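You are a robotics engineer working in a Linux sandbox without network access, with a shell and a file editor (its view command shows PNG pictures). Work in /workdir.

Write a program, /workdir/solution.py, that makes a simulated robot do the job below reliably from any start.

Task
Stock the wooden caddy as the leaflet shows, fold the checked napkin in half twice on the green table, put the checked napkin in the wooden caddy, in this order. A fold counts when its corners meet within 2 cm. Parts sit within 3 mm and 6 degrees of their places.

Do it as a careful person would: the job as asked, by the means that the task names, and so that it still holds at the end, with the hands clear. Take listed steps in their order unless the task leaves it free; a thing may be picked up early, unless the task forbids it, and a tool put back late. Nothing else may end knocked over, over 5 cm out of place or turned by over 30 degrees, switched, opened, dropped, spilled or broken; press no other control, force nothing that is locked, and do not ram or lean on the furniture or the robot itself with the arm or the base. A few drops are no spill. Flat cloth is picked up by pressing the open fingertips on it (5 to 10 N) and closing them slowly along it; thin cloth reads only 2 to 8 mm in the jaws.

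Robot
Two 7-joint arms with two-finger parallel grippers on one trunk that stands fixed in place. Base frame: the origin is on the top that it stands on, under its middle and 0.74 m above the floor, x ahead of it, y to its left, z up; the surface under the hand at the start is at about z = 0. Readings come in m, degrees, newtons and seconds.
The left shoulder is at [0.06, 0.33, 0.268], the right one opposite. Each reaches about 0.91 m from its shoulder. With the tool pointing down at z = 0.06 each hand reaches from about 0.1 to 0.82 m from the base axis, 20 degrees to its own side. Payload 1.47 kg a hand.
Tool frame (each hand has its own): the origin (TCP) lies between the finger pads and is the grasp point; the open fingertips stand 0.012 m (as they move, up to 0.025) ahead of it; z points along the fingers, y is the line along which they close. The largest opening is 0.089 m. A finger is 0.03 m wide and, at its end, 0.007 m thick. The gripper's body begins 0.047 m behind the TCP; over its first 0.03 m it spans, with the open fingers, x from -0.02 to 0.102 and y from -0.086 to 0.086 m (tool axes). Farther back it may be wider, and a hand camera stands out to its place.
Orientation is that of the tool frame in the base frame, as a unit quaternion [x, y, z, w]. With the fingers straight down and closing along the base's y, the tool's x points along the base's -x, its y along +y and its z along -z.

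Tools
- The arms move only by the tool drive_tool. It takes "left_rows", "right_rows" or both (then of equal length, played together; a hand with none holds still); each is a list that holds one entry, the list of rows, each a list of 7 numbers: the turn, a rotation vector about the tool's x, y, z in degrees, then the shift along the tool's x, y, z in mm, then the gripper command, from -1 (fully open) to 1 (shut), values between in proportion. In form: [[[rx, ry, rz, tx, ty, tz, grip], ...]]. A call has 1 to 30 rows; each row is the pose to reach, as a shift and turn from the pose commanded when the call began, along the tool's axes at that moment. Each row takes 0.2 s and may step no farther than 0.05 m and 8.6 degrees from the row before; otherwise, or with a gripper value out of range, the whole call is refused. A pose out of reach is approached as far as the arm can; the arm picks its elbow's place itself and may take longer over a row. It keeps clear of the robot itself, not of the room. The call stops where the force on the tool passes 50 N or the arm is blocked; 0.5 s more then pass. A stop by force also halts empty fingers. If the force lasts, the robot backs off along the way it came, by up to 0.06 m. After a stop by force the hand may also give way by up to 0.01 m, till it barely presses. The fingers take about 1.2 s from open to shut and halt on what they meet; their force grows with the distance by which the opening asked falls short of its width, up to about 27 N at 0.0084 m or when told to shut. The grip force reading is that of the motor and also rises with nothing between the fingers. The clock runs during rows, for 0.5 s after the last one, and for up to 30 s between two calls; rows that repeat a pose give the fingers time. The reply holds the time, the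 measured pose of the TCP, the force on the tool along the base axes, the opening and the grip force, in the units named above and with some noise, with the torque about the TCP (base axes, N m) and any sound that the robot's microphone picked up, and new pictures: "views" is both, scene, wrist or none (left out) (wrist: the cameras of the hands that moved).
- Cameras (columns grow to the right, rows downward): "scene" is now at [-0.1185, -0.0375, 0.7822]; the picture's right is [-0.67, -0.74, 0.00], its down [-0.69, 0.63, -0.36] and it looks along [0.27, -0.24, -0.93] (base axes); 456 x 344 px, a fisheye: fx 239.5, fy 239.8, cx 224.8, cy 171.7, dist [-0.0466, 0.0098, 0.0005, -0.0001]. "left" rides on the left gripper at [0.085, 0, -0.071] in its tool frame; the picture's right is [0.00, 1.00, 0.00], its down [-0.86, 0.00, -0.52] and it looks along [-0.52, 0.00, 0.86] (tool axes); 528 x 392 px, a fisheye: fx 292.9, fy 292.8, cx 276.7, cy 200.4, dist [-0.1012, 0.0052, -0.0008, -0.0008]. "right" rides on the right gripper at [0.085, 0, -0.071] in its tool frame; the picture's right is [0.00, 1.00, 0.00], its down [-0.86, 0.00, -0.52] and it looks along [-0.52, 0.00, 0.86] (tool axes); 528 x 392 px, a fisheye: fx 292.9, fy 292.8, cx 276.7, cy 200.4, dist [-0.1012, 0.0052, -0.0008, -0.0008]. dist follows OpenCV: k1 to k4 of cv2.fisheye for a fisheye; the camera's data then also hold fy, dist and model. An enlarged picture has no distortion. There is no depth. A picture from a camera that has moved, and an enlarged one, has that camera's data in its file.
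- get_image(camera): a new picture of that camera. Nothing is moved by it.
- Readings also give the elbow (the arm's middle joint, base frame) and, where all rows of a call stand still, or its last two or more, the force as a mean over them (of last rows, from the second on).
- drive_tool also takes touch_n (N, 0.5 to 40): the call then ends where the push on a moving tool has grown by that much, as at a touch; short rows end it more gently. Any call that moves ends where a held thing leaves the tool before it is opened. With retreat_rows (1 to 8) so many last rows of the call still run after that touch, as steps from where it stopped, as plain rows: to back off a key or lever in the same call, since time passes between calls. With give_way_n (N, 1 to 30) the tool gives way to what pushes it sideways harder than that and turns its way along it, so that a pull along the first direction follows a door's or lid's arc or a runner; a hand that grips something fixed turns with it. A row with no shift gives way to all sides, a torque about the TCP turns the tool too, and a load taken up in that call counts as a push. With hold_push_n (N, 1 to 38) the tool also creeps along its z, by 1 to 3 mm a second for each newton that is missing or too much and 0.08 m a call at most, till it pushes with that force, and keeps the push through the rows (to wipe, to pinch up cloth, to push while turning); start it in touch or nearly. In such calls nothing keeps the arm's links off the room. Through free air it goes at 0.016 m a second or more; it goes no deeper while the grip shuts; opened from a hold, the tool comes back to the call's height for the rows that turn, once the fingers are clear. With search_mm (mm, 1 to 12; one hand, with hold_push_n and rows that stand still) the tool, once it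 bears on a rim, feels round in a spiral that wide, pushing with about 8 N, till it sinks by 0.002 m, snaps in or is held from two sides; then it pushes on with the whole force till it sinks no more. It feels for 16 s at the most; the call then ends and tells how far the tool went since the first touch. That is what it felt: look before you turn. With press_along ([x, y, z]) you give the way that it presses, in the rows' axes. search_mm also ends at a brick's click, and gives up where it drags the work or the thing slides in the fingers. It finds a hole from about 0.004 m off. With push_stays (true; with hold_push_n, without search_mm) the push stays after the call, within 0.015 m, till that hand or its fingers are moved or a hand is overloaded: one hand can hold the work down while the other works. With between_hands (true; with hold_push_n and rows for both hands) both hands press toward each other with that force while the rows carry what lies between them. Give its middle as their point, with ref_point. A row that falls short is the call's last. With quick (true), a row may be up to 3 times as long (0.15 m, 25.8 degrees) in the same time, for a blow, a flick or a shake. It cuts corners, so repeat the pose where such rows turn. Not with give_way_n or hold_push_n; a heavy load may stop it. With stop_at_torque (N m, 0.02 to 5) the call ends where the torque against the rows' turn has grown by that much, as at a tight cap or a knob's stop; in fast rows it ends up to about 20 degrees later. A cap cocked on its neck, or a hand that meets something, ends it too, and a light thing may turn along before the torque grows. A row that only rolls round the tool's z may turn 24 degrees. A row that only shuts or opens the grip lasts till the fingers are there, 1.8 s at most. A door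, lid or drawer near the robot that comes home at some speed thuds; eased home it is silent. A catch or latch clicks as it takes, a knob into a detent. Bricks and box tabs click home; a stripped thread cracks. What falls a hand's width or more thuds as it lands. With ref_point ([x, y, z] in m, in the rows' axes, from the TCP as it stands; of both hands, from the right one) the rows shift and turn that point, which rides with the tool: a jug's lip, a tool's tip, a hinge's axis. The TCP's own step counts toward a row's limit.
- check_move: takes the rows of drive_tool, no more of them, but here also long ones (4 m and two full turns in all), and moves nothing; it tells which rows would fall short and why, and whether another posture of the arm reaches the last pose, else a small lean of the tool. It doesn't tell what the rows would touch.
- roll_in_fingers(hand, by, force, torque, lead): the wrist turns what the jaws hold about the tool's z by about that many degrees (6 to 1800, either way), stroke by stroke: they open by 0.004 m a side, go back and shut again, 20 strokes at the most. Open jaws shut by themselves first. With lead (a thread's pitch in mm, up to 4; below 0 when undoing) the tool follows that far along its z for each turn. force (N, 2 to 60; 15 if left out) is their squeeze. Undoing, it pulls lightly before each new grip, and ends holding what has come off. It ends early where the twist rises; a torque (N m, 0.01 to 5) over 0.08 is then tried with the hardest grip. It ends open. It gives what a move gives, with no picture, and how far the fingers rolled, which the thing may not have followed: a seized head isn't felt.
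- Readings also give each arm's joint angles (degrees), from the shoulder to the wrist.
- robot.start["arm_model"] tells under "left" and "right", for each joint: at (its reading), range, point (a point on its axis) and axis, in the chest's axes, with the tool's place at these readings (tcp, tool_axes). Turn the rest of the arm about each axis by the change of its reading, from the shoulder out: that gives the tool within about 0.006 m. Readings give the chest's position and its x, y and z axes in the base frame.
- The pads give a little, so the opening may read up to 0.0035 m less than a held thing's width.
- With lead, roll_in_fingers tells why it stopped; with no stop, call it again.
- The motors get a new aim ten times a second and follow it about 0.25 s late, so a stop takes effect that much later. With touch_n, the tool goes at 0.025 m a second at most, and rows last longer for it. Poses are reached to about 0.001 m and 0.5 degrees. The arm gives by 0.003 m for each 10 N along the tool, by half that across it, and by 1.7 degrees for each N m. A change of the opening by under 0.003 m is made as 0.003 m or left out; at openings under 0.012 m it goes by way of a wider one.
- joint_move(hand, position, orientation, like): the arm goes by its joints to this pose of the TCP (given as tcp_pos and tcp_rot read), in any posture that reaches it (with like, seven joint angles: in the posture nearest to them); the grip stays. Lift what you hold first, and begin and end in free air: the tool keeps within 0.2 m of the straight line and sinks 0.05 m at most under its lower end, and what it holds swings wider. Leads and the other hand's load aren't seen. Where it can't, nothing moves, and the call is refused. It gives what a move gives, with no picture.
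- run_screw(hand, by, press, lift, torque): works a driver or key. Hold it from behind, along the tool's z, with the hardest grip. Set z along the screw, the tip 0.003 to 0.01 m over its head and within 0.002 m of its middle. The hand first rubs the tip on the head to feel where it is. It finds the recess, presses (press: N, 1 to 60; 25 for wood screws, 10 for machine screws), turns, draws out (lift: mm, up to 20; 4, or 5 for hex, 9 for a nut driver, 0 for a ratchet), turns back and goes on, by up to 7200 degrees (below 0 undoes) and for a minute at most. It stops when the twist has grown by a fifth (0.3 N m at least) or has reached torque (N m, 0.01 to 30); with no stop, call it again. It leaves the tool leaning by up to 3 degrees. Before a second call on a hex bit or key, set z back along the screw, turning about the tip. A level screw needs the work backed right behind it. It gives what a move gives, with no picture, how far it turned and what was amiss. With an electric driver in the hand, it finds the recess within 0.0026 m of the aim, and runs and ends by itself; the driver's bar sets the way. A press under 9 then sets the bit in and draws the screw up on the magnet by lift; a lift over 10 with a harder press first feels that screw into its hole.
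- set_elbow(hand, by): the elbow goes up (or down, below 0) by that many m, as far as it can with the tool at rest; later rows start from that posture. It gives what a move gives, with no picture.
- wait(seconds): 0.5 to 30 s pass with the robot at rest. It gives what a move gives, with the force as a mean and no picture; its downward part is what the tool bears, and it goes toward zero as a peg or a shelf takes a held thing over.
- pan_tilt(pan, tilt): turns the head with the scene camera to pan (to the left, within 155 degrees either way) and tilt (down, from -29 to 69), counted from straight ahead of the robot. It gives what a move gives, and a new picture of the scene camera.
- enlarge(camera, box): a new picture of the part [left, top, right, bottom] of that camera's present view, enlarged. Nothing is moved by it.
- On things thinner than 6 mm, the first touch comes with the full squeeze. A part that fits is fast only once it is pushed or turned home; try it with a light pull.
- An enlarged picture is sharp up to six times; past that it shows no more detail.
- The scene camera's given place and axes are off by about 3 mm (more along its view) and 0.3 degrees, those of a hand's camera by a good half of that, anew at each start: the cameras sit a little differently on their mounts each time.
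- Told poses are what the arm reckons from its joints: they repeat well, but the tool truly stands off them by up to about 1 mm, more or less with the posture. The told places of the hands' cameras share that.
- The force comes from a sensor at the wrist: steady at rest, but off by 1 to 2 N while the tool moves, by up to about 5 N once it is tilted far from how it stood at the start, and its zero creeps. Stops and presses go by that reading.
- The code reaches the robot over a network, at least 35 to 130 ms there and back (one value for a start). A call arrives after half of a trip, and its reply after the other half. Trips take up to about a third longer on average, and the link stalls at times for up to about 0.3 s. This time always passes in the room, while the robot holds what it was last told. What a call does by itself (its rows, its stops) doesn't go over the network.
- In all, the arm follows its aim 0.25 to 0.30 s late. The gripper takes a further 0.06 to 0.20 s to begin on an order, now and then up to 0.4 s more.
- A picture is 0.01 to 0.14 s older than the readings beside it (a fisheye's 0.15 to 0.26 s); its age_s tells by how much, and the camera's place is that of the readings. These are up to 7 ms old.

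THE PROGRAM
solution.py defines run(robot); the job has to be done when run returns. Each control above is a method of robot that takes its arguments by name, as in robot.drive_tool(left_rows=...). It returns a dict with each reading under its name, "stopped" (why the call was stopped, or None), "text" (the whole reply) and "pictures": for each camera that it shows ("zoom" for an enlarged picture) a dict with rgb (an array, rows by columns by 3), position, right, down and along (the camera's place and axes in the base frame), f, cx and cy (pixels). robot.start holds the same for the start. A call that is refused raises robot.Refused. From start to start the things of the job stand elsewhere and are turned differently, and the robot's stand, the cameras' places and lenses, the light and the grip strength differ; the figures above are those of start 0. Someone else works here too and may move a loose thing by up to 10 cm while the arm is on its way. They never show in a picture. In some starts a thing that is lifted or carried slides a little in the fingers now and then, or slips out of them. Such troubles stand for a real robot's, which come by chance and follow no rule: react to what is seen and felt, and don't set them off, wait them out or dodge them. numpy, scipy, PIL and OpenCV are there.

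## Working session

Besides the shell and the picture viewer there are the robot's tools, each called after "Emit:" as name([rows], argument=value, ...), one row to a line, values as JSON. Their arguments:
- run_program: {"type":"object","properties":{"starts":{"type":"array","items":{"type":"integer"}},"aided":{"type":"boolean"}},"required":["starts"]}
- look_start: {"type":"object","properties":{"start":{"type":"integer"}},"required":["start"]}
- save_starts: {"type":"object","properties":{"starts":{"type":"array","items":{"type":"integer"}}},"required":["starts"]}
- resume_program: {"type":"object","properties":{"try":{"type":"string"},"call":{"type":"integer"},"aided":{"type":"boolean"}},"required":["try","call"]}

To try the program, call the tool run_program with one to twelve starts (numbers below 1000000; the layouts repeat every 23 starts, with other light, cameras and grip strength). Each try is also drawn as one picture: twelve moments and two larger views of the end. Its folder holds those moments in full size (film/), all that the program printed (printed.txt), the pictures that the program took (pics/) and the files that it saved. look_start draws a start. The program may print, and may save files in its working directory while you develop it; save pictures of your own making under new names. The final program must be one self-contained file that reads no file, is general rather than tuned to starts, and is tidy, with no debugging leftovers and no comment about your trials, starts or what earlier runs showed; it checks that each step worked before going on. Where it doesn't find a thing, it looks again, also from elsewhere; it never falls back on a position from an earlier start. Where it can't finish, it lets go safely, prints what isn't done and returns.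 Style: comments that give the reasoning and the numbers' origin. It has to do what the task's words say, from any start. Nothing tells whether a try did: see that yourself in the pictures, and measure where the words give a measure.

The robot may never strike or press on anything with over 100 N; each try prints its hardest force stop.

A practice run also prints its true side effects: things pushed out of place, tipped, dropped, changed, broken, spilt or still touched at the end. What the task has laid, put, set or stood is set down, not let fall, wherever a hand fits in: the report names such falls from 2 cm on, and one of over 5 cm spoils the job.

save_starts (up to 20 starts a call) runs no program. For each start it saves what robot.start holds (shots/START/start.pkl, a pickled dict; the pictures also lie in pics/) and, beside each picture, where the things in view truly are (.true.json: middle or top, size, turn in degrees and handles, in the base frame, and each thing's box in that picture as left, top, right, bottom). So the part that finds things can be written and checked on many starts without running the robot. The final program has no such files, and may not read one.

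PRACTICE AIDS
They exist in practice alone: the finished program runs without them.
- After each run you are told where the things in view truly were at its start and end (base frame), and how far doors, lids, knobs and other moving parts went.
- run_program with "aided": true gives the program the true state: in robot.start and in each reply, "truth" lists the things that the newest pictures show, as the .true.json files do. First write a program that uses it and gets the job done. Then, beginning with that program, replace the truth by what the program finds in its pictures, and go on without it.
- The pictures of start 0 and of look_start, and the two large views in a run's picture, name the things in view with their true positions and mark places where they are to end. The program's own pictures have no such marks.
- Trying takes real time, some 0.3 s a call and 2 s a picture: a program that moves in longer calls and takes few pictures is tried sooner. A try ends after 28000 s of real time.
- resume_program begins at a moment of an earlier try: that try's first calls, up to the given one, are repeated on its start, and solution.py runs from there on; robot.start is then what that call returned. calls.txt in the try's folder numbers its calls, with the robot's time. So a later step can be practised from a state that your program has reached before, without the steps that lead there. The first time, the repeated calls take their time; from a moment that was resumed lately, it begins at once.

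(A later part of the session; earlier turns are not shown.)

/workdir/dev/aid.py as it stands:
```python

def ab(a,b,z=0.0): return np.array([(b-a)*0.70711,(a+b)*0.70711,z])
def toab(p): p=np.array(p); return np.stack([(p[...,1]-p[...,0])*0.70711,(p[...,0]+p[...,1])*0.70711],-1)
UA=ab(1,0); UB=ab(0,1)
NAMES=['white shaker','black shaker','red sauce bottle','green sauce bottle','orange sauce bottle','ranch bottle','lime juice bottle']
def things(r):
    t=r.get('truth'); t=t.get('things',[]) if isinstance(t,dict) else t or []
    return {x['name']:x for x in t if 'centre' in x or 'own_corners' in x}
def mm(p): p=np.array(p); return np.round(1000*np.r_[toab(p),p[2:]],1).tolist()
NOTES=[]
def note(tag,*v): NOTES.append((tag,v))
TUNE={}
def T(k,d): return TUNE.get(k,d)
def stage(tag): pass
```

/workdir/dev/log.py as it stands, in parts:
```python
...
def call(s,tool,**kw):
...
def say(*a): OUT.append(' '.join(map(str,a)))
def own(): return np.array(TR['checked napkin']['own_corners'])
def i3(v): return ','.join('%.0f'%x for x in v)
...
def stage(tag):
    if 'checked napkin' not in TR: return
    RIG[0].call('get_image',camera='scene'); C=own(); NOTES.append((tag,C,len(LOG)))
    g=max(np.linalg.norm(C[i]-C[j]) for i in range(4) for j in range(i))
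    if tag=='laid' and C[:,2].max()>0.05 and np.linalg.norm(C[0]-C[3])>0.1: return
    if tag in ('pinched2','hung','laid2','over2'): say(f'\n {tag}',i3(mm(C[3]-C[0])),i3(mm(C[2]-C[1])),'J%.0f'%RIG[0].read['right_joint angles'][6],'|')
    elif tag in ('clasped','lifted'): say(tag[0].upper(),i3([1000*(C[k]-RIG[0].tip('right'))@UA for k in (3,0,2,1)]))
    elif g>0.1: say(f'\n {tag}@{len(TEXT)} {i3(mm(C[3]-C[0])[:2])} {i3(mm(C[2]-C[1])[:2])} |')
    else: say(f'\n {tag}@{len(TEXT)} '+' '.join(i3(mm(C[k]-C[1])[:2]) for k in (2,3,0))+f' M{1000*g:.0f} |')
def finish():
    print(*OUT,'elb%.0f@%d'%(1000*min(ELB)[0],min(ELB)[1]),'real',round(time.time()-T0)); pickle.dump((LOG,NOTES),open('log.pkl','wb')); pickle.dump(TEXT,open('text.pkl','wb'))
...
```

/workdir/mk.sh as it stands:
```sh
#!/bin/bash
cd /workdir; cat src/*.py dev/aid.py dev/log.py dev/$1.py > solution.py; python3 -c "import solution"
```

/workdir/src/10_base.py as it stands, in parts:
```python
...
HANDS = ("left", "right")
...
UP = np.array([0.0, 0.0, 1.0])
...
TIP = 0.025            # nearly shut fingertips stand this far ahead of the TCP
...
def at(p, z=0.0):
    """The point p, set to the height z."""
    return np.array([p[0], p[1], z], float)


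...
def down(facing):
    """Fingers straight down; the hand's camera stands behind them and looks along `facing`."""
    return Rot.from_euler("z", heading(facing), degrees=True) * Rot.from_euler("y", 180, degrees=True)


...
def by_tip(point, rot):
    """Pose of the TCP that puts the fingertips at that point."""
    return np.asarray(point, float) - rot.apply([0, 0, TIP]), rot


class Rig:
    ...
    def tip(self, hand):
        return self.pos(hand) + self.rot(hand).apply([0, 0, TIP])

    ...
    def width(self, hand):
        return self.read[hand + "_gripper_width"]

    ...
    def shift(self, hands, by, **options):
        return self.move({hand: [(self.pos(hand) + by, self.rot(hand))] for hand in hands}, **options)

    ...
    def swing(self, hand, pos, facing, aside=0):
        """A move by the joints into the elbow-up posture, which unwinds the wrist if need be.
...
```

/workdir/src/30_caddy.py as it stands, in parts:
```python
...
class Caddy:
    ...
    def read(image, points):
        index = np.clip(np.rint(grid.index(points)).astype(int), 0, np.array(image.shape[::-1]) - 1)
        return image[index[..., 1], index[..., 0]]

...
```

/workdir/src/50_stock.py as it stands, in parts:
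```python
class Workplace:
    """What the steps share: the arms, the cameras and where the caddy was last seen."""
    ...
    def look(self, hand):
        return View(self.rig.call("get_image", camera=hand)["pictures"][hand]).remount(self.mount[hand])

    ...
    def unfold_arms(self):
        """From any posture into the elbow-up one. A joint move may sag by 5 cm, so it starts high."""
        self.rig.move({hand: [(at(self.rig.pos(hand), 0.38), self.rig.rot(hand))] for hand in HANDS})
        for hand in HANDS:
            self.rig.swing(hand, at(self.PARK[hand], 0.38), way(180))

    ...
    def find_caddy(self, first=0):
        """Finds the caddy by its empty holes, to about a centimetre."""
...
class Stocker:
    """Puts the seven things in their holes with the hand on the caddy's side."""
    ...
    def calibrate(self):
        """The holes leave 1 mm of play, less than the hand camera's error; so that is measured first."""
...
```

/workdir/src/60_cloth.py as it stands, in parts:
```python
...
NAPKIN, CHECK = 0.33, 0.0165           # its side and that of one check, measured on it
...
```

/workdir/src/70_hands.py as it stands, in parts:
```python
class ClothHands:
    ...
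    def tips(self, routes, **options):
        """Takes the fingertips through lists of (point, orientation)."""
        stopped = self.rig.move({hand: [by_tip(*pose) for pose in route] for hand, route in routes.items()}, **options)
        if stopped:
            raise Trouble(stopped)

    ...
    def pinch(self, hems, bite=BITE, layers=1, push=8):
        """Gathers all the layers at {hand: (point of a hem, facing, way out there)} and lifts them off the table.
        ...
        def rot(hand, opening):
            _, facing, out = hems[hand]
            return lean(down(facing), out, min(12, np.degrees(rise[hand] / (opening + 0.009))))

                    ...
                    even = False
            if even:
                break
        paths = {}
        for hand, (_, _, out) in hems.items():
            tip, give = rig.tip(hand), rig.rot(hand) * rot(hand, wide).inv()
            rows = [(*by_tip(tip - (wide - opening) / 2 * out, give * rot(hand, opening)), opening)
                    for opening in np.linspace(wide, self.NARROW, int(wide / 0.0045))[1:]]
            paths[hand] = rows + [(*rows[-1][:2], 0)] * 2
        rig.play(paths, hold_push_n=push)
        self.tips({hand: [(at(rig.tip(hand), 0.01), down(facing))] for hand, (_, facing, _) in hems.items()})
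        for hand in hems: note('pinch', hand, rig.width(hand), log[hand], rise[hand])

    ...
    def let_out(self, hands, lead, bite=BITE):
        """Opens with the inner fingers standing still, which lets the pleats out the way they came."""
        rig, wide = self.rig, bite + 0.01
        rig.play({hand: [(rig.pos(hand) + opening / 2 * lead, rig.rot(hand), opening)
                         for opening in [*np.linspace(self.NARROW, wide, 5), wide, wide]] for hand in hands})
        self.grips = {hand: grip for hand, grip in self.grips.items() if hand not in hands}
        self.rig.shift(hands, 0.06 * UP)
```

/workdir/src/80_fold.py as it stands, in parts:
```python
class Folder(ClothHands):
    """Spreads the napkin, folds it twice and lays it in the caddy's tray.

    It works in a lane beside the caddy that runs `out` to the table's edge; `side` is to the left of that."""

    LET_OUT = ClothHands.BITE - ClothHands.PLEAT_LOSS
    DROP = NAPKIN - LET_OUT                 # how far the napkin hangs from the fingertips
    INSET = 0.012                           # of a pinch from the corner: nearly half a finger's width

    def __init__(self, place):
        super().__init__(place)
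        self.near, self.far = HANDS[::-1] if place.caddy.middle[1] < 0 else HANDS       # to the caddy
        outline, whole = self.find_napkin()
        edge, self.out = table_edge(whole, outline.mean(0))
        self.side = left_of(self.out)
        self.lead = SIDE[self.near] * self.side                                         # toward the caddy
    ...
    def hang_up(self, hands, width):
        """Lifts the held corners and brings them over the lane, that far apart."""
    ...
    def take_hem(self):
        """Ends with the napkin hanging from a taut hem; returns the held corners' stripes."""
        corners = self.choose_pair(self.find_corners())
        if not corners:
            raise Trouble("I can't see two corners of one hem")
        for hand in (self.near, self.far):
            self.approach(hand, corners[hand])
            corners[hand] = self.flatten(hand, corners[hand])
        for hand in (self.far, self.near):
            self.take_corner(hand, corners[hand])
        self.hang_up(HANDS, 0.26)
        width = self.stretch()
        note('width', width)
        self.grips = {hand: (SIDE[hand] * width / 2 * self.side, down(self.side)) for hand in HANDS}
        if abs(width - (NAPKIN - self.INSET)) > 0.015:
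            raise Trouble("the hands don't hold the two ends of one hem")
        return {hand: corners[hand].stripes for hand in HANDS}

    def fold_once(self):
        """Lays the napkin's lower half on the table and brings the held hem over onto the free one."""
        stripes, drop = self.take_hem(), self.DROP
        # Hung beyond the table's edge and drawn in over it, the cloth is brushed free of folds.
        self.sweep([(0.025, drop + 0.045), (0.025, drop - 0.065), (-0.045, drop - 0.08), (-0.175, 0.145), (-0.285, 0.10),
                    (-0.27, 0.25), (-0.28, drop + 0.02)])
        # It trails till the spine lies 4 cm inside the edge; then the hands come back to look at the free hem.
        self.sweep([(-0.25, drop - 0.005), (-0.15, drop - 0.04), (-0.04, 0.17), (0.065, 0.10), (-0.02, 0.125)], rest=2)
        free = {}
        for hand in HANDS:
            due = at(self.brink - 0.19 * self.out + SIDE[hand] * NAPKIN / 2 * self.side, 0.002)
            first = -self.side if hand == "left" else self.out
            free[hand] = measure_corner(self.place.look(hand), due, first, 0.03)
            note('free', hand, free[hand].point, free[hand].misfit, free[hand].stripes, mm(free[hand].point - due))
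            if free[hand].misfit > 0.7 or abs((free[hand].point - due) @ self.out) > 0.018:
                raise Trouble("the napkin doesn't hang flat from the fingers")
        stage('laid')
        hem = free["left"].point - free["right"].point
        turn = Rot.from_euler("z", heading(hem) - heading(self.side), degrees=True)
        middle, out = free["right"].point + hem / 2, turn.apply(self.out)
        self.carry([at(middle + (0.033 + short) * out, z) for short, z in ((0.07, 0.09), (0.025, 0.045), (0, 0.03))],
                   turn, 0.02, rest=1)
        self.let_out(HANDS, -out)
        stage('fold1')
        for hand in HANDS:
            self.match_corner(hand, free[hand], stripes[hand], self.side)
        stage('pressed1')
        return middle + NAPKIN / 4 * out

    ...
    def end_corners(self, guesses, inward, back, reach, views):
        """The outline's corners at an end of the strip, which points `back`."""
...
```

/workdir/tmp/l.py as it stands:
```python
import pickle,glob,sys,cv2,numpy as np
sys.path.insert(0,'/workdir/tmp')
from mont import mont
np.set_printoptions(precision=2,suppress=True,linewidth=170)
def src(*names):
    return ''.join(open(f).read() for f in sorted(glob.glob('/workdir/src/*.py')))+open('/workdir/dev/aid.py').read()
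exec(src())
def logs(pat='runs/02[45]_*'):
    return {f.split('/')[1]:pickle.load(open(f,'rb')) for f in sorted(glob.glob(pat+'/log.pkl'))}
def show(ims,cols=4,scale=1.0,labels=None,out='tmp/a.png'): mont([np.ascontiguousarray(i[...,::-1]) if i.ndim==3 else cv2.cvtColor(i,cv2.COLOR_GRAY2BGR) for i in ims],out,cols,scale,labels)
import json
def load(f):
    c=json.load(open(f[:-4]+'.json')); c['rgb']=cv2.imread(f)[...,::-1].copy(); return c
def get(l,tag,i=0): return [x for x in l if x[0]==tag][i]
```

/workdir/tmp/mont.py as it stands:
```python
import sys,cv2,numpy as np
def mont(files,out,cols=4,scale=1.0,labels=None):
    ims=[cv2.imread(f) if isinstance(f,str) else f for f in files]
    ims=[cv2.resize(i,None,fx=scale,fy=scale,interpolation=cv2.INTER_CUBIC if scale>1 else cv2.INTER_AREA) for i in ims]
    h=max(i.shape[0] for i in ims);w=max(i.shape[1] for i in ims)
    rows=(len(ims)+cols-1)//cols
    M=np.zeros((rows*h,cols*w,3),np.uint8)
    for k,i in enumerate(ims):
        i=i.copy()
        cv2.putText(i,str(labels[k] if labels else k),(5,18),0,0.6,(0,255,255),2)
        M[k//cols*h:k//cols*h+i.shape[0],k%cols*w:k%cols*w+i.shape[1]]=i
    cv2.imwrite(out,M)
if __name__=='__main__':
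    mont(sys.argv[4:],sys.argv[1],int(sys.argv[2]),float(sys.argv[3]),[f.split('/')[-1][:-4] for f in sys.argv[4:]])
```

Emit:
run_program(starts=[55,56,57,58,61,62,64,65], aided=true)

```text
start 55: the program ran to its end; ended at 194 s after 128 calls; force stops 0; side effects: none; picture: runs/066_start55/film.png
truly, at the start (base frame, m): white shaker middle [0.717, -0.297, 0.048], turned 135.0 degrees; black shaker middle [0.674, -0.419, 0.048], turned 135.0 degrees; red sauce bottle middle [0.552, -0.462, 0.055], turned 135.0 degrees; green sauce bottle middle [0.729, -0.364, 0.055], turned 135.0 degrees; orange sauce bottle middle [0.607, -0.407, 0.055], turned 135.0 degrees; ranch bottle middle [0.662, -0.352, 0.055], turned 135.0 degrees; lime juice bottle middle [0.619, -0.474, 0.055], turned 135.0 degrees; checked napkin middle [0.194, 0.027, 0.014], its own corners [[0.247, 0.031, 0.001], [0.231, -0.055, 0.004], [0.12, -0.092, 0.001], [0.168, 0.155, 0.001]], 35% lying open; green table top [0.214, -0.26, 0.0], turned 135.0 degrees; wooden caddy top [0.508, -0.227, 0.006], turned 135.0 degrees; table caddy leaflet middle [0.329, -0.606, 0.133], turned 120.0 degrees; wooden caddy middle [0.486, -0.249, 0.015], turned 135.0 degrees; bottle board middle [0.654, -0.399, 0.004], turned 135.0 degrees
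truly, at the end (base frame, m): white shaker middle [0.717, -0.297, 0.048], turned 135.0 degrees; black shaker middle [0.674, -0.419, 0.048], turned 135.0 degrees; red sauce bottle middle [0.552, -0.462, 0.055], turned 135.0 degrees; green sauce bottle middle [0.729, -0.364, 0.055], turned 135.0 degrees; orange sauce bottle middle [0.607, -0.407, 0.055], turned 135.0 degrees; ranch bottle middle [0.662, -0.352, 0.055], turned 135.0 degrees; lime juice bottle middle [0.619, -0.474, 0.055], turned 135.0 degrees; checked napkin middle [0.501, -0.222, 0.013], its own corners [[0.397, -0.25, 0.01], [0.413, -0.18, 0.011], [0.385, -0.235, 0.007], [0.388, -0.231, 0.008]], 25% lying open; green table top [0.214, -0.26, 0.0], turned 135.0 degrees; wooden caddy top [0.508, -0.227, 0.006], turned 135.0 degrees; wooden caddy middle [0.486, -0.249, 0.015], turned 135.0 degrees; bottle board middle [0.654, -0.399, 0.004], turned 135.0 degrees; table caddy leaflet middle [0.329, -0.606, 0.133], turned 120.0 degrees; soup bowl middle [0.368, 0.679, 0.194], turned -135.0 degrees
cr(0.43 0.80) cr(0.21 0.41) cl(0.22 0.69) lw2.4[17,4:0.8] rw2.0[13,0:0.9] D309 f(0:0,1 0.30 0,-6) f(1:1,-1 0.31 2,2) 
 fold1@67 1,8 -4,1 | t(-0,-9 0.62 g-3,6) t(4,-5 0.57 g-1,4) 
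 pressed1@72 1,8 -4,1 | P(348,169 0.92) el( 0.14 -7,0) er(0:3,-2 0.22 -8,-1) lw4.1[16,2:1.2] rw2.7[-7,-9:1.7] 
 pinched2 0,-3,-5 -4,1,0 J-158 | 
 hung 0,-1,-6 -17,-30,15 J-149 | el( 0.11 -2,-1) er(2:2,0 0.17 -16,-15) 
 laid2 0,-1,-6 -32,-56,1 J-161 | 
 fold2@101 -32,-56 -20,-49 -39,-50 M64 | 
 pressed2@109 -33,-57 -22,-50 -41,-51 M66 | P(182,187 0.86) rw4.1[4:2.5] 
 pinched@119 -30,-62 -24,-52 -39,-57 M69 | 
 in@123 -19,-59 -18,-54 -39,-60 M72 | P(178,182 0.80) 
 tray@128 -19,-59 -18,-54 -38,-61 M72 | elb-326@59 real 411

start 56: the program ran to its end; ended at 151 s after 95 calls; force stops 0; side effects: napkin is still touched; picture: runs/066_start56/film.png
truly, at the start (base frame, m): white shaker middle [0.717, -0.297, 0.048], turned 135.0 degrees; black shaker middle [0.674, -0.419, 0.048], turned 135.0 degrees; red sauce bottle middle [0.552, -0.462, 0.055], turned 135.0 degrees; green sauce bottle middle [0.729, -0.364, 0.055], turned 135.0 degrees; orange sauce bottle middle [0.607, -0.407, 0.055], turned 135.0 degrees; ranch bottle middle [0.662, -0.352, 0.055], turned 135.0 degrees; lime juice bottle middle [0.619, -0.474, 0.055], turned 135.0 degrees; checked napkin middle [0.194, 0.027, 0.014], its own corners [[0.247, 0.031, 0.001], [0.231, -0.055, 0.004], [0.12, -0.092, 0.001], [0.168, 0.155, 0.001]], 35% lying open; green table top [0.214, -0.26, 0.0], turned 135.0 degrees; wooden caddy top [0.508, -0.227, 0.006], turned 135.0 degrees; table caddy leaflet middle [0.297, -0.539, 0.133], turned 148.0 degrees; wooden caddy middle [0.486, -0.249, 0.015], turned 135.0 degrees
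truly, at the end (base frame, m): white shaker middle [0.717, -0.297, 0.048], turned 135.0 degrees; black shaker middle [0.674, -0.419, 0.048], turned 135.0 degrees; red sauce bottle middle [0.552, -0.462, 0.055], turned 135.0 degrees; green sauce bottle middle [0.729, -0.364, 0.055], turned 135.0 degrees; orange sauce bottle middle [0.607, -0.407, 0.055], turned 135.0 degrees; ranch bottle middle [0.662, -0.352, 0.055], turned 135.0 degrees; lime juice bottle middle [0.619, -0.474, 0.055], turned 135.0 degrees; checked napkin middle [0.387, 0.028, 0.035], its own corners [[0.395, 0.024, 0.04], [0.297, 0.132, 0.001], [0.223, 0.022, 0.005], [0.357, -0.082, 0.126]], 36% lying open; green table top [0.214, -0.26, 0.0], turned 135.0 degrees; wooden caddy top [0.508, -0.227, 0.006], turned 135.0 degrees; wooden caddy middle [0.486, -0.249, 0.015], turned 135.0 degrees
cr(0.30 0.77) cr(0.19 0.39) cl(0.22 0.67) lw2.4[8:1.3] rw2.4[12,-6:0.9] D313 f(0:2,2 0.32 1,-3) f(1:-0,-0 0.27 -2,4) 
 fold1@66 -1,1 -1,-4 | t(1,-1 0.47 g0,4) t(2,-1 0.56 g-2,5) 
 pressed1@71 -1,1 -1,-4 | P(343,168 0.93) el( 0.15 -1,2) er(0:2,-3 0.15 -5,-2) lw3.7[14,15,-0:0.8] rw2.4[-6,-0,3:1.7] 
 pinched2 -35,-4,5 -1,-3,0 J-159 | 
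 hung -51,-129,75 18,-88,17 J-150 | el( 0.37 30,-20) er(2:-0,-1 0.17 -1,-13) 
 laid2 -50,-102,85 -26,-130,4 J-161 | TROUBLE the strip doesn't lie flat elb-319@58 real 287

start 57: the program ran to its end; ended at 206 s after 141 calls; force stops 0; side effects: none; picture: runs/066_start57/film.png
truly, at the start (base frame, m): white shaker middle [0.717, -0.297, 0.048], turned 135.0 degrees; black shaker middle [0.674, -0.419, 0.048], turned 135.0 degrees; red sauce bottle middle [0.552, -0.462, 0.055], turned 135.0 degrees; green sauce bottle middle [0.729, -0.364, 0.055], turned 135.0 degrees; orange sauce bottle middle [0.607, -0.407, 0.055], turned 135.0 degrees; ranch bottle middle [0.662, -0.352, 0.055], turned 135.0 degrees; lime juice bottle middle [0.619, -0.474, 0.055], turned 135.0 degrees; checked napkin middle [0.194, 0.027, 0.014], its own corners [[0.247, 0.031, 0.001], [0.231, -0.055, 0.004], [0.12, -0.092, 0.001], [0.168, 0.155, 0.001]], 35% lying open; green table top [0.214, -0.26, 0.0], turned 135.0 degrees; wooden caddy top [0.508, -0.227, 0.006], turned 135.0 degrees; table caddy leaflet middle [0.293, -0.552, 0.133], turned 147.0 degrees; wooden caddy middle [0.486, -0.249, 0.015], turned 135.0 degrees
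truly, at the end (base frame, m): white shaker middle [0.717, -0.297, 0.048], turned 135.0 degrees; black shaker middle [0.674, -0.419, 0.048], turned 135.0 degrees; red sauce bottle middle [0.552, -0.462, 0.055], turned 135.0 degrees; green sauce bottle middle [0.729, -0.364, 0.055], turned 135.0 degrees; orange sauce bottle middle [0.607, -0.407, 0.055], turned 135.0 degrees; ranch bottle middle [0.662, -0.352, 0.055], turned 135.0 degrees; lime juice bottle middle [0.619, -0.474, 0.055], turned 135.0 degrees; checked napkin middle [0.494, -0.216, 0.011], its own corners [[0.406, -0.225, 0.009], [0.385, -0.218, 0.01], [0.376, -0.209, 0.007], [0.394, -0.246, 0.008]], 27% lying open; green table top [0.214, -0.26, 0.0], turned 135.0 degrees; wooden caddy top [0.508, -0.227, 0.006], turned 135.0 degrees; wooden caddy middle [0.486, -0.249, 0.015], turned 135.0 degrees; bottle board middle [0.654, -0.399, 0.004], turned 135.0 degrees; table caddy leaflet middle [0.293, -0.552, 0.133], turned 147.0 degrees; soup bowl middle [0.368, 0.679, 0.194], turned -135.0 degrees
cr(0.33 0.79) cr(0.17 0.39) cl(0.21 0.63) lw1.7[14,7:0.9] rw2.3[19,-6:0.7] D316 f(0:4,-14 0.28 8,10) f(1:-2,-17 0.40 3,12) 
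 fold1@76 -1,-12 5,-29 | t(3,-3 0.60 g1,4) t(-4,28 0.33 g-3,-16) 
 pressed1@81 -1,-12 5,-29 | P(346,157 0.92) el( 0.10 -8,-0) er(3:0,-6 0.14 -10,3) lw10.7[18,13,2,5,-21,1:1.4] rw4.1[-17,5,10,-11,-9,13:2.1] 
 pinched2 0,-20,4 5,-28,0 J-160 | 
 hung 1,-19,4 -25,-9,0 J-152 | el( 0.25 8,6) er(1:4,1 0.22 12,8) 
 laid2 1,-19,3 -6,-6,-6 J-159 | 
 fold2@114 -6,-4 -1,-4 1,20 M26 | 
 pressed2@122 -6,-4 1,-6 3,18 M24 | P(176,180 0.88) rw2.9[1:2.5] 
 pinched@132 -6,-3 -11,-8 -2,15 M24 | 
 in@136 13,-1 -26,-13 -20,10 M42 | P(176,182 0.89) 
 tray@141 13,0 -26,-13 -20,10 M41 | elb-315@68 real 414

start 58: the program ran to its end; ended at 201 s after 131 calls; force stops 0; side effects: none; picture: runs/066_start58/film.png
truly, at the start (base frame, m): white shaker middle [0.717, -0.297, 0.048], turned 135.0 degrees; black shaker middle [0.674, -0.419, 0.048], turned 135.0 degrees; red sauce bottle middle [0.552, -0.462, 0.055], turned 135.0 degrees; green sauce bottle middle [0.729, -0.364, 0.055], turned 135.0 degrees; orange sauce bottle middle [0.607, -0.407, 0.055], turned 135.0 degrees; ranch bottle middle [0.662, -0.352, 0.055], turned 135.0 degrees; lime juice bottle middle [0.619, -0.474, 0.055], turned 135.0 degrees; checked napkin middle [0.194, 0.027, 0.014], its own corners [[0.247, 0.031, 0.001], [0.231, -0.055, 0.004], [0.12, -0.092, 0.001], [0.168, 0.155, 0.001]], 35% lying open; green table top [0.214, -0.26, 0.0], turned 135.0 degrees; wooden caddy top [0.508, -0.227, 0.006], turned 135.0 degrees; table caddy leaflet middle [0.359, -0.606, 0.133], turned 116.0 degrees; wooden caddy middle [0.486, -0.249, 0.015], turned 135.0 degrees; bottle board middle [0.654, -0.399, 0.004], turned 135.0 degrees
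truly, at the end (base frame, m): white shaker middle [0.717, -0.297, 0.048], turned 135.0 degrees; black shaker middle [0.674, -0.419, 0.048], turned 135.0 degrees; red sauce bottle middle [0.552, -0.462, 0.055], turned 135.0 degrees; green sauce bottle middle [0.729, -0.364, 0.055], turned 135.0 degrees; orange sauce bottle middle [0.607, -0.407, 0.055], turned 135.0 degrees; ranch bottle middle [0.662, -0.352, 0.055], turned 135.0 degrees; lime juice bottle middle [0.619, -0.474, 0.055], turned 135.0 degrees; checked napkin middle [0.504, -0.226, 0.01], its own corners [[0.394, -0.225, 0.008], [0.395, -0.224, 0.008], [0.39, -0.226, 0.007], [0.394, -0.225, 0.01]], 25% lying open; green table top [0.214, -0.26, 0.0], turned 135.0 degrees; wooden caddy top [0.508, -0.227, 0.006], turned 135.0 degrees; wooden caddy middle [0.486, -0.249, 0.015], turned 135.0 degrees; bottle board middle [0.654, -0.399, 0.004], turned 135.0 degrees; table caddy leaflet middle [0.359, -0.606, 0.133], turned 116.0 degrees; soup bowl middle [0.368, 0.679, 0.194], turned -135.0 degrees
cr(0.35 0.76) cr(0.24 0.39) cl(0.21 0.59) lw2.5[4:1.3] rw2.5[13,-19,16,-5:1.0] D311 f(0:-0,-1 0.36 2,-6) f(1:2,-0 0.27 3,2) 
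 fold1@68 -2,1 -2,-1 | t(0,-2 0.42 g-0,4) t(3,-4 0.59 g-1,4) 
 pressed1@73 -2,1 -2,-1 | P(344,168 0.93) el( 0.14 -3,2) er(0:2,-4 0.16 -4,-2) lw4.0[17,9,11,-8:0.8] rw4.0[1,-17,4,7:2.2] 
 pinched2 1,1,4 -1,-1,0 J-159 | 
 hung 0,0,5 -12,6,0 J-149 | el( 0.29 7,-12) er(1:4,-1 0.28 11,11) 
 laid2 0,0,5 -8,-12,0 J-161 | 
 fold2@104 -7,-13 10,-3 11,-2 M21 | 
 pressed2@112 -8,-12 8,-4 8,-3 M19 | P(172,176 0.90) rw4.7[-2:2.5] 
 pinched@122 -8,-11 6,-1 7,-1 M18 | 
 in@126 2,-5 1,-2 1,-2 M5 | P(164,172 0.92) 
 tray@131 2,-5 0,-1 0,-1 M5 | elb-320@60 real 431

start 61: the program ran to its end; ended at 192 s after 131 calls; force stops 0; side effects: none; picture: runs/066_start61/film.png
truly, at the start (base frame, m): white shaker middle [0.717, -0.297, 0.048], turned 135.0 degrees; black shaker middle [0.674, -0.419, 0.048], turned 135.0 degrees; red sauce bottle middle [0.552, -0.462, 0.055], turned 135.0 degrees; green sauce bottle middle [0.729, -0.364, 0.055], turned 135.0 degrees; orange sauce bottle middle [0.607, -0.407, 0.055], turned 135.0 degrees; ranch bottle middle [0.662, -0.352, 0.055], turned 135.0 degrees; lime juice bottle middle [0.619, -0.474, 0.055], turned 135.0 degrees; checked napkin middle [0.194, 0.027, 0.014], its own corners [[0.247, 0.031, 0.001], [0.231, -0.055, 0.004], [0.12, -0.092, 0.001], [0.168, 0.155, 0.001]], 35% lying open; green table top [0.214, -0.26, 0.0], turned 135.0 degrees; wooden caddy top [0.508, -0.227, 0.006], turned 135.0 degrees; table caddy leaflet middle [0.321, -0.571, 0.133], turned 128.0 degrees; wooden caddy middle [0.486, -0.249, 0.015], turned 135.0 degrees
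truly, at the end (base frame, m): white shaker middle [0.717, -0.297, 0.048], turned 135.0 degrees; black shaker middle [0.674, -0.419, 0.048], turned 135.0 degrees; red sauce bottle middle [0.552, -0.462, 0.055], turned 135.0 degrees; green sauce bottle middle [0.729, -0.364, 0.055], turned 135.0 degrees; orange sauce bottle middle [0.607, -0.407, 0.055], turned 135.0 degrees; ranch bottle middle [0.662, -0.352, 0.055], turned 135.0 degrees; lime juice bottle middle [0.619, -0.474, 0.055], turned 135.0 degrees; checked napkin middle [0.494, -0.224, 0.012], its own corners [[0.392, -0.245, 0.01], [0.38, -0.216, 0.008], [0.374, -0.221, 0.007], [0.392, -0.24, 0.009]], 25% lying open; green table top [0.214, -0.26, 0.0], turned 135.0 degrees; wooden caddy top [0.508, -0.227, 0.006], turned 135.0 degrees; wooden caddy middle [0.486, -0.249, 0.015], turned 135.0 degrees; bottle board middle [0.654, -0.399, 0.004], turned 135.0 degrees; table caddy leaflet middle [0.321, -0.571, 0.133], turned 128.0 degrees
cr(0.30 0.76) cr(0.20 0.36) cl(0.20 0.61) lw1.4[9,-10,-20,9:1.9] rw2.5[9,8:1.0] D317 f(0:4,3 0.45 8,-5) f(1:-0,-0 0.28 3,-2) 
 fold1@70 -2,6 -2,4 | t(4,-0 0.42 g-1,5) t(1,-7 0.68 g-3,4) 
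 pressed1@75 -2,6 -2,4 | P(342,171 0.92) el( 0.12 3,1) er(0:-0,-2 0.11 -2,0) lw3.6[42,2:0.5] rw4.0[-9,-8:2.0] 
 pinched2 1,6,3 -1,3,0 J-158 | 
 hung 1,6,3 -7,4,1 J-148 | el( 0.27 7,-13) er(1:3,0 0.18 10,6) 
 laid2 1,6,3 -5,-8,0 J-160 | 
 fold2@104 -5,-8 8,-0 11,-3 M17 | 
 pressed2@112 -6,-7 11,-0 11,-3 M18 | P(172,174 0.92) rw3.2[5:2.5] 
 pinched@122 -4,-7 4,-4 3,-7 M9 | 
 in@126 1,-7 -26,-6 -28,-11 M30 | P(171,171 0.90) 
 tray@131 1,-8 -26,-8 -29,-12 M31 | elb-329@62 real 421

start 62: the program ran to its end; ended at 203 s after 135 calls; force stops 0; side effects: none; picture: runs/066_start62/film.png
truly, at the start (base frame, m): white shaker middle [0.717, -0.297, 0.048], turned 135.0 degrees; black shaker middle [0.674, -0.419, 0.048], turned 135.0 degrees; red sauce bottle middle [0.552, -0.462, 0.055], turned 135.0 degrees; green sauce bottle middle [0.729, -0.364, 0.055], turned 135.0 degrees; orange sauce bottle middle [0.607, -0.407, 0.055], turned 135.0 degrees; ranch bottle middle [0.662, -0.352, 0.055], turned 135.0 degrees; lime juice bottle middle [0.619, -0.474, 0.055], turned 135.0 degrees; checked napkin middle [0.194, 0.027, 0.014], its own corners [[0.247, 0.031, 0.001], [0.231, -0.055, 0.004], [0.12, -0.092, 0.001], [0.168, 0.155, 0.001]], 35% lying open; green table top [0.214, -0.26, 0.0], turned 135.0 degrees; wooden caddy top [0.508, -0.227, 0.006], turned 135.0 degrees; table caddy leaflet middle [0.292, -0.649, 0.133], turned 134.0 degrees; wooden caddy middle [0.486, -0.249, 0.015], turned 135.0 degrees; bottle board middle [0.654, -0.399, 0.004], turned 135.0 degrees
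truly, at the end (base frame, m): white shaker middle [0.717, -0.297, 0.048], turned 135.0 degrees; black shaker middle [0.674, -0.419, 0.048], turned 135.0 degrees; red sauce bottle middle [0.552, -0.462, 0.055], turned 135.0 degrees; green sauce bottle middle [0.729, -0.364, 0.055], turned 135.0 degrees; orange sauce bottle middle [0.607, -0.407, 0.055], turned 135.0 degrees; ranch bottle middle [0.662, -0.352, 0.055], turned 135.0 degrees; lime juice bottle middle [0.619, -0.474, 0.055], turned 135.0 degrees; checked napkin middle [0.501, -0.224, 0.01], its own corners [[0.392, -0.224, 0.008], [0.393, -0.22, 0.008], [0.388, -0.223, 0.007], [0.392, -0.221, 0.009]], 24% lying open; green table top [0.214, -0.26, 0.0], turned 135.0 degrees; wooden caddy top [0.508, -0.227, 0.006], turned 135.0 degrees; wooden caddy middle [0.486, -0.249, 0.015], turned 135.0 degrees; bottle board middle [0.654, -0.399, 0.004], turned 135.0 degrees; soup bowl middle [0.368, 0.679, 0.194], turned -135.0 degrees
cr(0.29 0.69) cr(0.21 0.35) cl(0.23 0.67) lw2.1[12,2:0.9] rw2.1[-1:1.3] D313 f(0:1,-1 0.43 2,-7) f(1:-0,-0 0.28 -0,2) 
 fold1@74 1,5 -1,-1 | t(0,-6 0.46 g-2,6) t(1,-3 0.49 g-2,5) 
 pressed1@79 1,5 -1,-1 | P(346,169 0.93) el( 0.14 -5,0) er(0:1,-2 0.18 -7,-1) lw3.9[14,4:1.3] rw3.6[-17,-0:2.2] 
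 pinched2 0,1,4 -1,-3,0 J-157 | 
 hung 0,1,4 -11,8,1 J-151 | el( 0.26 4,-13) er(1:3,-1 0.24 10,9) 
 laid2 0,1,4 -9,-12,0 J-161 | 
 fold2@108 -11,-12 6,-1 6,-2 M20 | 
 pressed2@116 -9,-12 8,-1 7,-3 M21 | P(172,175 0.93) rw4.5[4:2.5] 
 pinched@126 -11,-12 5,-1 4,-3 M19 | 
 in@130 1,-6 -1,-1 -2,-4 M6 | P(164,171 0.91) 
 tray@135 1,-6 0,-1 -2,-4 M6 | elb-315@66 real 411

start 64: the program ran to its end; ended at 159 s after 98 calls; force stops 0; side effects: napkin is still touched; picture: runs/066_start64/film.png
truly, at the start (base frame, m): white shaker middle [0.717, -0.297, 0.048], turned 135.0 degrees; black shaker middle [0.674, -0.419, 0.048], turned 135.0 degrees; red sauce bottle middle [0.552, -0.462, 0.055], turned 135.0 degrees; green sauce bottle middle [0.729, -0.364, 0.055], turned 135.0 degrees; orange sauce bottle middle [0.607, -0.407, 0.055], turned 135.0 degrees; ranch bottle middle [0.662, -0.352, 0.055], turned 135.0 degrees; lime juice bottle middle [0.619, -0.474, 0.055], turned 135.0 degrees; checked napkin middle [0.194, 0.027, 0.014], its own corners [[0.247, 0.031, 0.001], [0.231, -0.055, 0.004], [0.12, -0.092, 0.001], [0.168, 0.155, 0.001]], 35% lying open; green table top [0.214, -0.26, 0.0], turned 135.0 degrees; wooden caddy top [0.508, -0.227, 0.006], turned 135.0 degrees; table caddy leaflet middle [0.284, -0.571, 0.133], turned 121.0 degrees; wooden caddy middle [0.486, -0.249, 0.015], turned 135.0 degrees
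truly, at the end (base frame, m): white shaker middle [0.717, -0.297, 0.048], turned 135.0 degrees; black shaker middle [0.674, -0.419, 0.048], turned 135.0 degrees; red sauce bottle middle [0.552, -0.462, 0.055], turned 135.0 degrees; green sauce bottle middle [0.729, -0.364, 0.055], turned 135.0 degrees; orange sauce bottle middle [0.607, -0.407, 0.055], turned 135.0 degrees; ranch bottle middle [0.662, -0.352, 0.055], turned 135.0 degrees; lime juice bottle middle [0.619, -0.474, 0.055], turned 135.0 degrees; checked napkin middle [0.38, 0.021, 0.035], its own corners [[0.392, 0.03, 0.035], [0.257, 0.111, 0.001], [0.22, 0.02, 0.009], [0.359, -0.06, 0.122]], 35% lying open; green table top [0.214, -0.26, 0.0], turned 135.0 degrees; wooden caddy top [0.508, -0.227, 0.006], turned 135.0 degrees; wooden caddy middle [0.486, -0.249, 0.015], turned 135.0 degrees
cr(0.34 0.81) cr(0.20 0.40) cl(0.20 0.65) lw2.1[14,-4:0.9] rw2.1[-3:1.3] D310 f(0:3,-1 0.43 2,-10) f(1:-1,1 0.32 -2,3) 
 fold1@66 -23,23 -1,1 | t(24,-24 0.75 g1,6) t(5,-7 0.88 g-4,7) 
 pressed1@71 -23,23 -1,1 | P(350,170 0.90) el( 0.12 -4,2) er(0:2,-1 0.06 -5,2) lw3.6[28,14,-19,-18,10,15:0.8] rw1.7[-16,-3,-6,-6,-7,-7:2.2] 
 pinched2 -12,18,-6 -1,1,0 J-160 | 
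 hung -43,-128,69 23,-74,17 J-150 | el( 0.18 16,27) er(2:-1,0 0.17 -0,-4) 
 laid2 -40,-88,87 -38,-90,8 J-161 | TROUBLE the strip doesn't lie flat elb-325@58 real 296

start 65: the program ran to its end; ended at 195 s after 131 calls; force stops 0; side effects: none; picture: runs/066_start65/film.png
truly, at the start (base frame, m): white shaker middle [0.717, -0.297, 0.048], turned 135.0 degrees; black shaker middle [0.674, -0.419, 0.048], turned 135.0 degrees; red sauce bottle middle [0.552, -0.462, 0.055], turned 135.0 degrees; green sauce bottle middle [0.729, -0.364, 0.055], turned 135.0 degrees; orange sauce bottle middle [0.607, -0.407, 0.055], turned 135.0 degrees; ranch bottle middle [0.662, -0.352, 0.055], turned 135.0 degrees; lime juice bottle middle [0.619, -0.474, 0.055], turned 135.0 degrees; checked napkin middle [0.194, 0.027, 0.014], its own corners [[0.247, 0.031, 0.001], [0.231, -0.055, 0.004], [0.12, -0.092, 0.001], [0.168, 0.155, 0.001]], 35% lying open; green table top [0.214, -0.26, 0.0], turned 135.0 degrees; wooden caddy top [0.508, -0.227, 0.006], turned 135.0 degrees; table caddy leaflet middle [0.3, -0.642, 0.133], turned 149.0 degrees; wooden caddy middle [0.486, -0.249, 0.015], turned 135.0 degrees
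truly, at the end (base frame, m): white shaker middle [0.717, -0.297, 0.048], turned 135.0 degrees; black shaker middle [0.674, -0.419, 0.048], turned 135.0 degrees; red sauce bottle middle [0.552, -0.462, 0.055], turned 135.0 degrees; green sauce bottle middle [0.729, -0.364, 0.055], turned 135.0 degrees; orange sauce bottle middle [0.607, -0.407, 0.055], turned 135.0 degrees; ranch bottle middle [0.662, -0.352, 0.055], turned 135.0 degrees; lime juice bottle middle [0.619, -0.474, 0.055], turned 135.0 degrees; checked napkin middle [0.5, -0.218, 0.01], its own corners [[0.383, -0.208, 0.007], [0.393, -0.215, 0.008], [0.389, -0.218, 0.007], [0.394, -0.218, 0.013]], 26% lying open; green table top [0.214, -0.26, 0.0], turned 135.0 degrees; wooden caddy top [0.508, -0.227, 0.006], turned 135.0 degrees; wooden caddy middle [0.486, -0.249, 0.015], turned 135.0 degrees; bottle board middle [0.654, -0.399, 0.004], turned 135.0 degrees; soup bowl middle [0.368, 0.679, 0.194], turned -135.0 degrees
cr(0.31 0.77) cr(0.20 0.40) cl(0.21 0.63) lw1.5[6:1.3] rw2.0[8:1.3] D313 f(0:4,4 0.34 -3,-6) f(1:1,2 0.27 -7,8) 
 fold1@66 -18,20 -4,6 | t(19,-16 0.68 g1,3) t(4,-7 0.69 g-1,2) 
 pressed1@71 -18,20 -4,6 | P(345,170 0.92) el( 0.12 -0,-3) er(0:1,0 0.03 -3,0) lw4.3[20,-1,-13,7,6,11:1.2] rw2.8[-8,-24,-2,12,10,1:1.8] 
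 pinched2 -0,7,31 -3,7,1 J-160 | 
 hung -1,7,31 -6,2,-1 J-151 | el( 0.29 10,-17) er(1:3,1 0.18 5,-1) 
 laid2 -1,6,31 -3,-7,0 J-161 | 
 fold2@104 -3,-7 10,-0 11,-4 M16 | 
 pressed2@112 -4,-8 9,-1 11,-4 M16 | P(172,175 0.93) rw6.0[7:2.5] 
 pinched@122 -4,-8 3,1 11,-4 M15 | 
 in@126 1,-5 -3,-1 13,-1 M17 | P(176,169 0.89) 
 tray@131 1,-5 -3,-1 12,-2 M16 | elb-323@58 real 436
```

```bash
cd /workdir && cat > tmp/s.py <<'E'
# s.py runs tags cols scale crop cam [offset]: the last picture of that camera before each stage/note tag
exec(open('tmp/l.py').read())
ims=[];lab=[]
for pat in sys.argv[1].split(','):
  for d in sorted(glob.glob(f'runs/{pat}*')):
    LOG,N=pickle.load(open(d+'/log.pkl','rb'))
    for t,v,k in N:
      for spec in sys.argv[2].split(','):
        tag,cam=spec.split(':')
        if t==tag:
            i=k-1
            while i>=0 and LOG[i][0][0]!=cam: i-=1
            im=np.clip(LOG[i][1]['rgb']*1.4,0,255).astype(np.uint8)
            if len(sys.argv)>5: x0,y0,x1,y1=map(int,sys.argv[5].split(',')); im=im[y0:y1,x0:x1]
            ims.append(im); lab.append(f'{d[-2:]} {i} {cam} {t}')
show(ims,int(sys.argv[3]),float(sys.argv[4]),lab)
E
python3 tmp/s.py 066_start55,066_start56,066_start58,066_start64,066_start65,066_start61 pressed1:l,pinched2:r,pinched:r 6 0.95 140,60,420,310
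```

```text
(no output)
```

View /workdir/tmp/a.png

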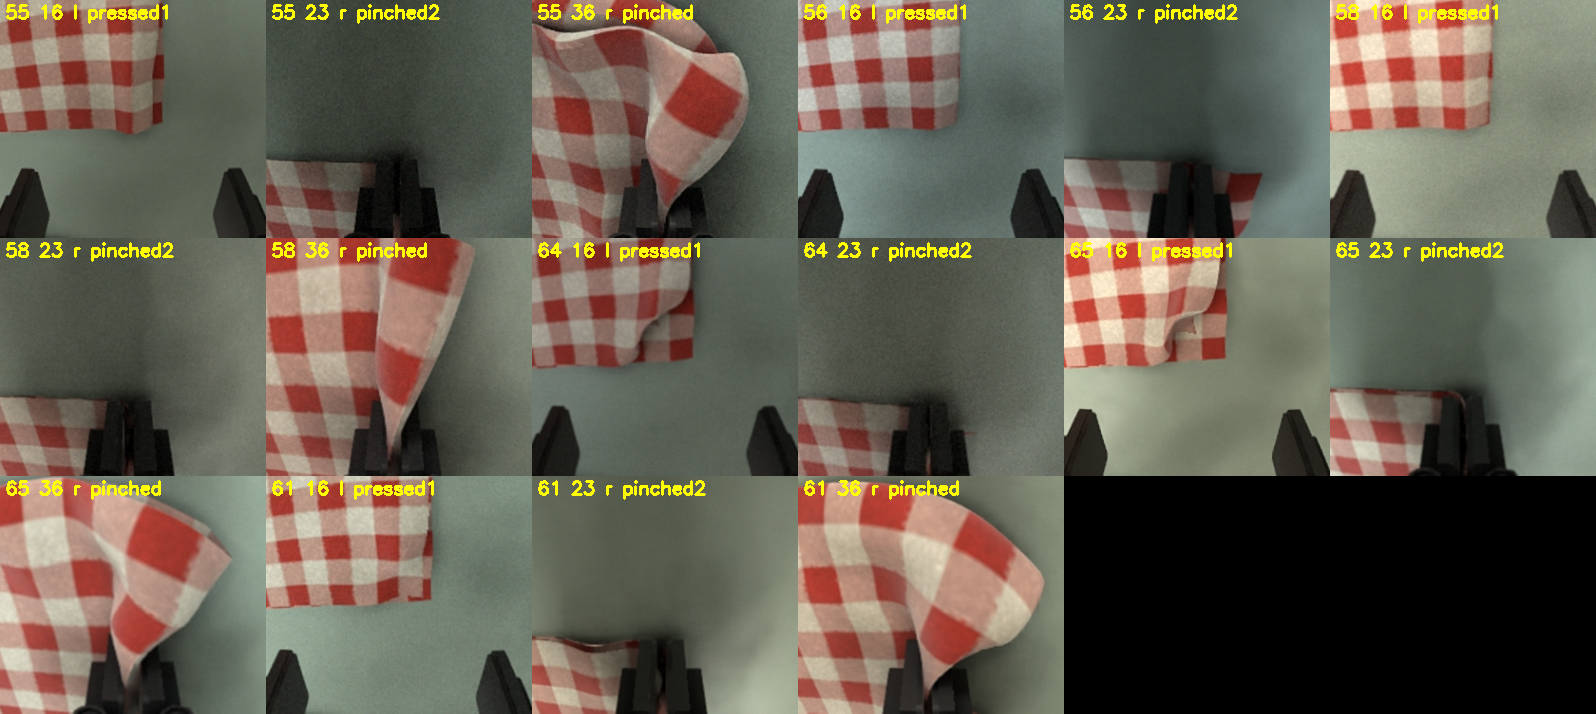

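```bash
cd /workdir && cat > tmp/g.py <<'E'
exec(open('tmp/l.py').read())
for d in sorted(sum((glob.glob(f'runs/{p}*') for p in sys.argv[1].split(',')),[])):
    LOG,N=pickle.load(open(d+'/log.pkl','rb')); out=[d[5:]]
    W={v[0]:v[1] for t,v,k in N[::-1] if t=='pinch' and k<=[k for t,v,k in N if t=='width'][0]}
    def rel(k,h,c):
        _,_,th,H=LOG[k-1]; p,q=H[h]; R=Rot.from_quat(q); C=np.array(th['checked napkin']['own_corners'])
        return mm(C[c]-(p+R.apply([0,0,TIP])))
    for t,v,k in N:
        if t=='laid': out+=['L',np.round(rel(k,'left',3)),'%.1f'%(W['left']*1e3),'R',np.round(rel(k,'right',2)),'%.1f'%(W['right']*1e3)]
        if t=='fold1': out+=['->',np.round(mm(v[3]-v[0])[:2]),np.round(mm(v[2]-v[1])[:2])]
        if t=='laid2': out+=['| 3',np.round(rel(k,'right',3)),'0',np.round(rel(k,'right',0))]
    print(*out)
E
sed -i 's/NOTES.append((tag,C,len(LOG)))/NOTES.append((tag,C,len(LOG)))/' dev/log.py; python3 tmp/g.py 057,059,066
```

```text
057_start51 L [ 9. -0.  1.] 0.0 R [-5.  0.  1.] 2.5 -> [ 3. 26.] [-1. 10.]
057_start52 L [-12. -16. -15.] 0.0 R [-6. -0.  1.] 2.0 -> [-1. 11.] [1. 8.]
057_start53 L [ -8.  -9. -10.] 0.0 R [-6. -0.  2.] 2.0 -> [-7. 17.] [1. 8.]
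057_start54 L [10. -0. -0.] 0.0 R [-9. -0. -0.] 2.0 -> [ 2. 18.] [-0. 17.]
059_start55 L [12.  0.  1.] 2.4 R [-11.   0.   1.] 2.4 -> [ 3. 27.] [ 1. 13.]
059_start56 L [-8. -8. -9.] 2.4 R [-11.   1.   2.] 2.4 -> [-7. 13.] [-1.  6.] | 3 [-0. 17. 16.] 0 [-1.  1. 14.]
059_start57 L [ -8.  -9. -10.] 2.3 R [-8. -0.  1.] 2.0 -> [-8. 13.] [-1.  5.] | 3 [ 1.  7. 14.] 0 [ 41. 114. -96.]
059_start58 L [13. -0.  1.] 2.5 R [-11.  -0.   1.] 2.5 -> [ 4. 22.] [-0. 13.]
059_start59 L [10.  0.  1.] 2.4 R [-10.  -0.   2.] 2.4 -> [ 1. 17.] [0. 6.] | 3 [ 1. -8.  4.] 0 [  1. -10.   0.]
059_start60 L [11. -1.  0.] 2.4 R [-8. -0.  1.] 2.4 -> [ 1. 22.] [-3.  8.] | 3 [ 1. -9.  5.] 0 [ 1. -9.  1.]
059_start61 L [ 8. -1.  1.] 2.5 R [-10.  -0.   1.] 2.5 -> [ 3. 27.] [-2. 15.]
059_start62 L [ 9. -0.  1.] 2.1 R [-10.  -1.   0.] 2.4 -> [-1. 22.] [-2. 12.]
059_start63 L [11. -0.  3.] 2.4 R [-11.  -1.   0.] 2.1 -> [ 1. 21.] [1. 5.] | 3 [ 0. -8.  2.] 0 [ -1. -15.  -0.]
059_start64 L [12. -0.  1.] 2.3 R [-11.   0.   1.] 2.3 -> [ 4. 27.] [ 0. 14.]
066_start55 L [12. -0.  2.] 2.4 R [-11.   0.   1.] 2.0 -> [1. 8.] [-4.  1.] | 3 [ 0. -4.  4.] 0 [ 0. -3. 10.]
066_start56 L [11.  0.  2.] 2.4 R [-10.   0.   2.] 2.4 -> [-1.  1.] [-1. -4.] | 3 [-0. -8.  0.] 0 [ 49.  93. -85.]
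066_start57 L [-12. -17. -13.] 1.7 R [-8. -0.  1.] 2.3 -> [ -1. -12.] [  5. -29.] | 3 [ 1. -7.  3.] 0 [ 0. 12. -0.]
066_start58 L [11.  0.  2.] 2.5 R [-10.  -0.   1.] 2.5 -> [-2.  1.] [-2. -1.] | 3 [ 0. -9.  4.] 0 [ 0. -9. -1.]
066_start61 L [-15. -18. -13.] 1.4 R [-5.  0.  1.] 2.5 -> [-2.  6.] [-2.  4.] | 3 [ 1. -4.  2.] 0 [  0. -10.  -0.]
066_start62 L [11.  0.  2.] 2.1 R [-9. -1.  1.] 2.1 -> [1. 5.] [-1. -1.] | 3 [ 1. -7.  4.] 0 [ 1. -8. -0.]
066_start64 L [-24. -12. -19.] 2.1 R [-11.   0.   2.] 2.1 -> [-23.  23.] [-1.  1.] | 3 [14. 17. -3.] 0 [ 54. 105. -90.]
066_start65 L [-26. -14. -18.] 1.5 R [-11.  -0.   1.] 2.0 -> [-18.  20.] [-4.  6.] | 3 [-1. -3. 31.] 0 [-0. -9.  0.]
```

```bash
cd /workdir && python3 - <<'E'
s=open('src/80_fold.py').read()
s=s.replace("INSET = 0.012 ","INSET = 0.025 ")
s=s.replace("abs(width - (NAPKIN - self.INSET)) > 0.015","abs(width - (NAPKIN - 2 * self.INSET + 0.006)) > 0.015")
s=s.replace("self.hang_up(HANDS, 0.26)","self.hang_up(HANDS, 0.24)")
s=s.replace("abs((free[hand].point - due) @ self.out) > 0.018","abs((free[hand].point - due) @ self.out) > 0.03")
open('src/80_fold.py','w').write(s)
s=open('src/70_hands.py').read()
s=s.replace("paths[hand] = rows + [(*rows[-1][:2], 0)] * 2","paths[hand] = [(*by_tip(tip, give * rot(hand, wide)), wide)] * T('lag' + hand, 0) + rows + [(*rows[-1][:2], 0)] * 2")
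open('src/70_hands.py','w').write(s)
E
cat > dev/e16.py <<'E'
def run(robot):
    try:
        w=Workplace(robot); w.unfold_arms(); w.find_caddy(); s=Stocker(w); s.calibrate()
        f=Folder(w); around=f.fold_once(); rig=w.rig; near,far='right','left'; out=UB; back=UA; inward={near:out,far:-out}
        f.tips({far:[(at(rig.tip(far),0.14),rig.rot(far)),(at(around+0.26*out+0.06*back,0.17),down(back))],near:[(at(rig.tip(near),0.14),rig.rot(near)),(at(around,0.17),down(-out))]})
        rig.swing(far,at(around+0.24*out+0.1*back,0.2),-out); rig.swing(near,ab(-0.1,0.2,0.2),out,30)
        sets=[(40,0),(56,0),(40,9),(56,12)]; k0=int(abs(robot.start['left_tcp_pos'][0])*1e4)
        for k in range(8):
            bite,lag=sets[(k+k0+k//4)%4]; TUNE['lagright']=lag
            rig.call('get_image',camera='scene'); C=own(); c=ab(max(toab(C[0])[0],toab(C[3])[0]),(toab(C[0])[1]+toab(C[3])[1])/2)
            ends={near:c,far:c+0.165*out}
            f.tips({h:[(at(ends[h]-0.02*back+0.02*inward[h],0.07),down(inward[h]))] for h in HANDS},rest=2,opening=0.08)
            n=len(OUT); ends=f.end_corners(ends,inward,back,0.015,{h:w.look(h) for h in HANDS}); del OUT[n:]
            say(f'\n {bite}/{lag}',i3(mm(C[3]-C[0])[:2]))
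            f.pinch({h:(ends[h]+0.025*inward[h],inward[h],back) for h in HANDS},bite/1000,layers=2.5); del OUT[-2]
            rig.shift(HANDS,0.022*UP+(bite/1000-0.04)*0*back,rest=1); w.look(near); C=own(); t=rig.tip(near)
            say('%.1f/%.1f'%(rig.width(near)*1e3,rig.width(far)*1e3),i3(mm(C[3]-t)),i3(mm(C[0]-t))); NOTES.append(('held',C,len(LOG)))
            rig.shift(HANDS,0.005*back); f.let_out(HANDS,back,bite/1000)
    except Trouble as e: say('TROUBLE',e)
    except Exception: say(traceback.format_exc()[-600:])
    finish()
E
./mk.sh e16
```

```text
(no output)
```

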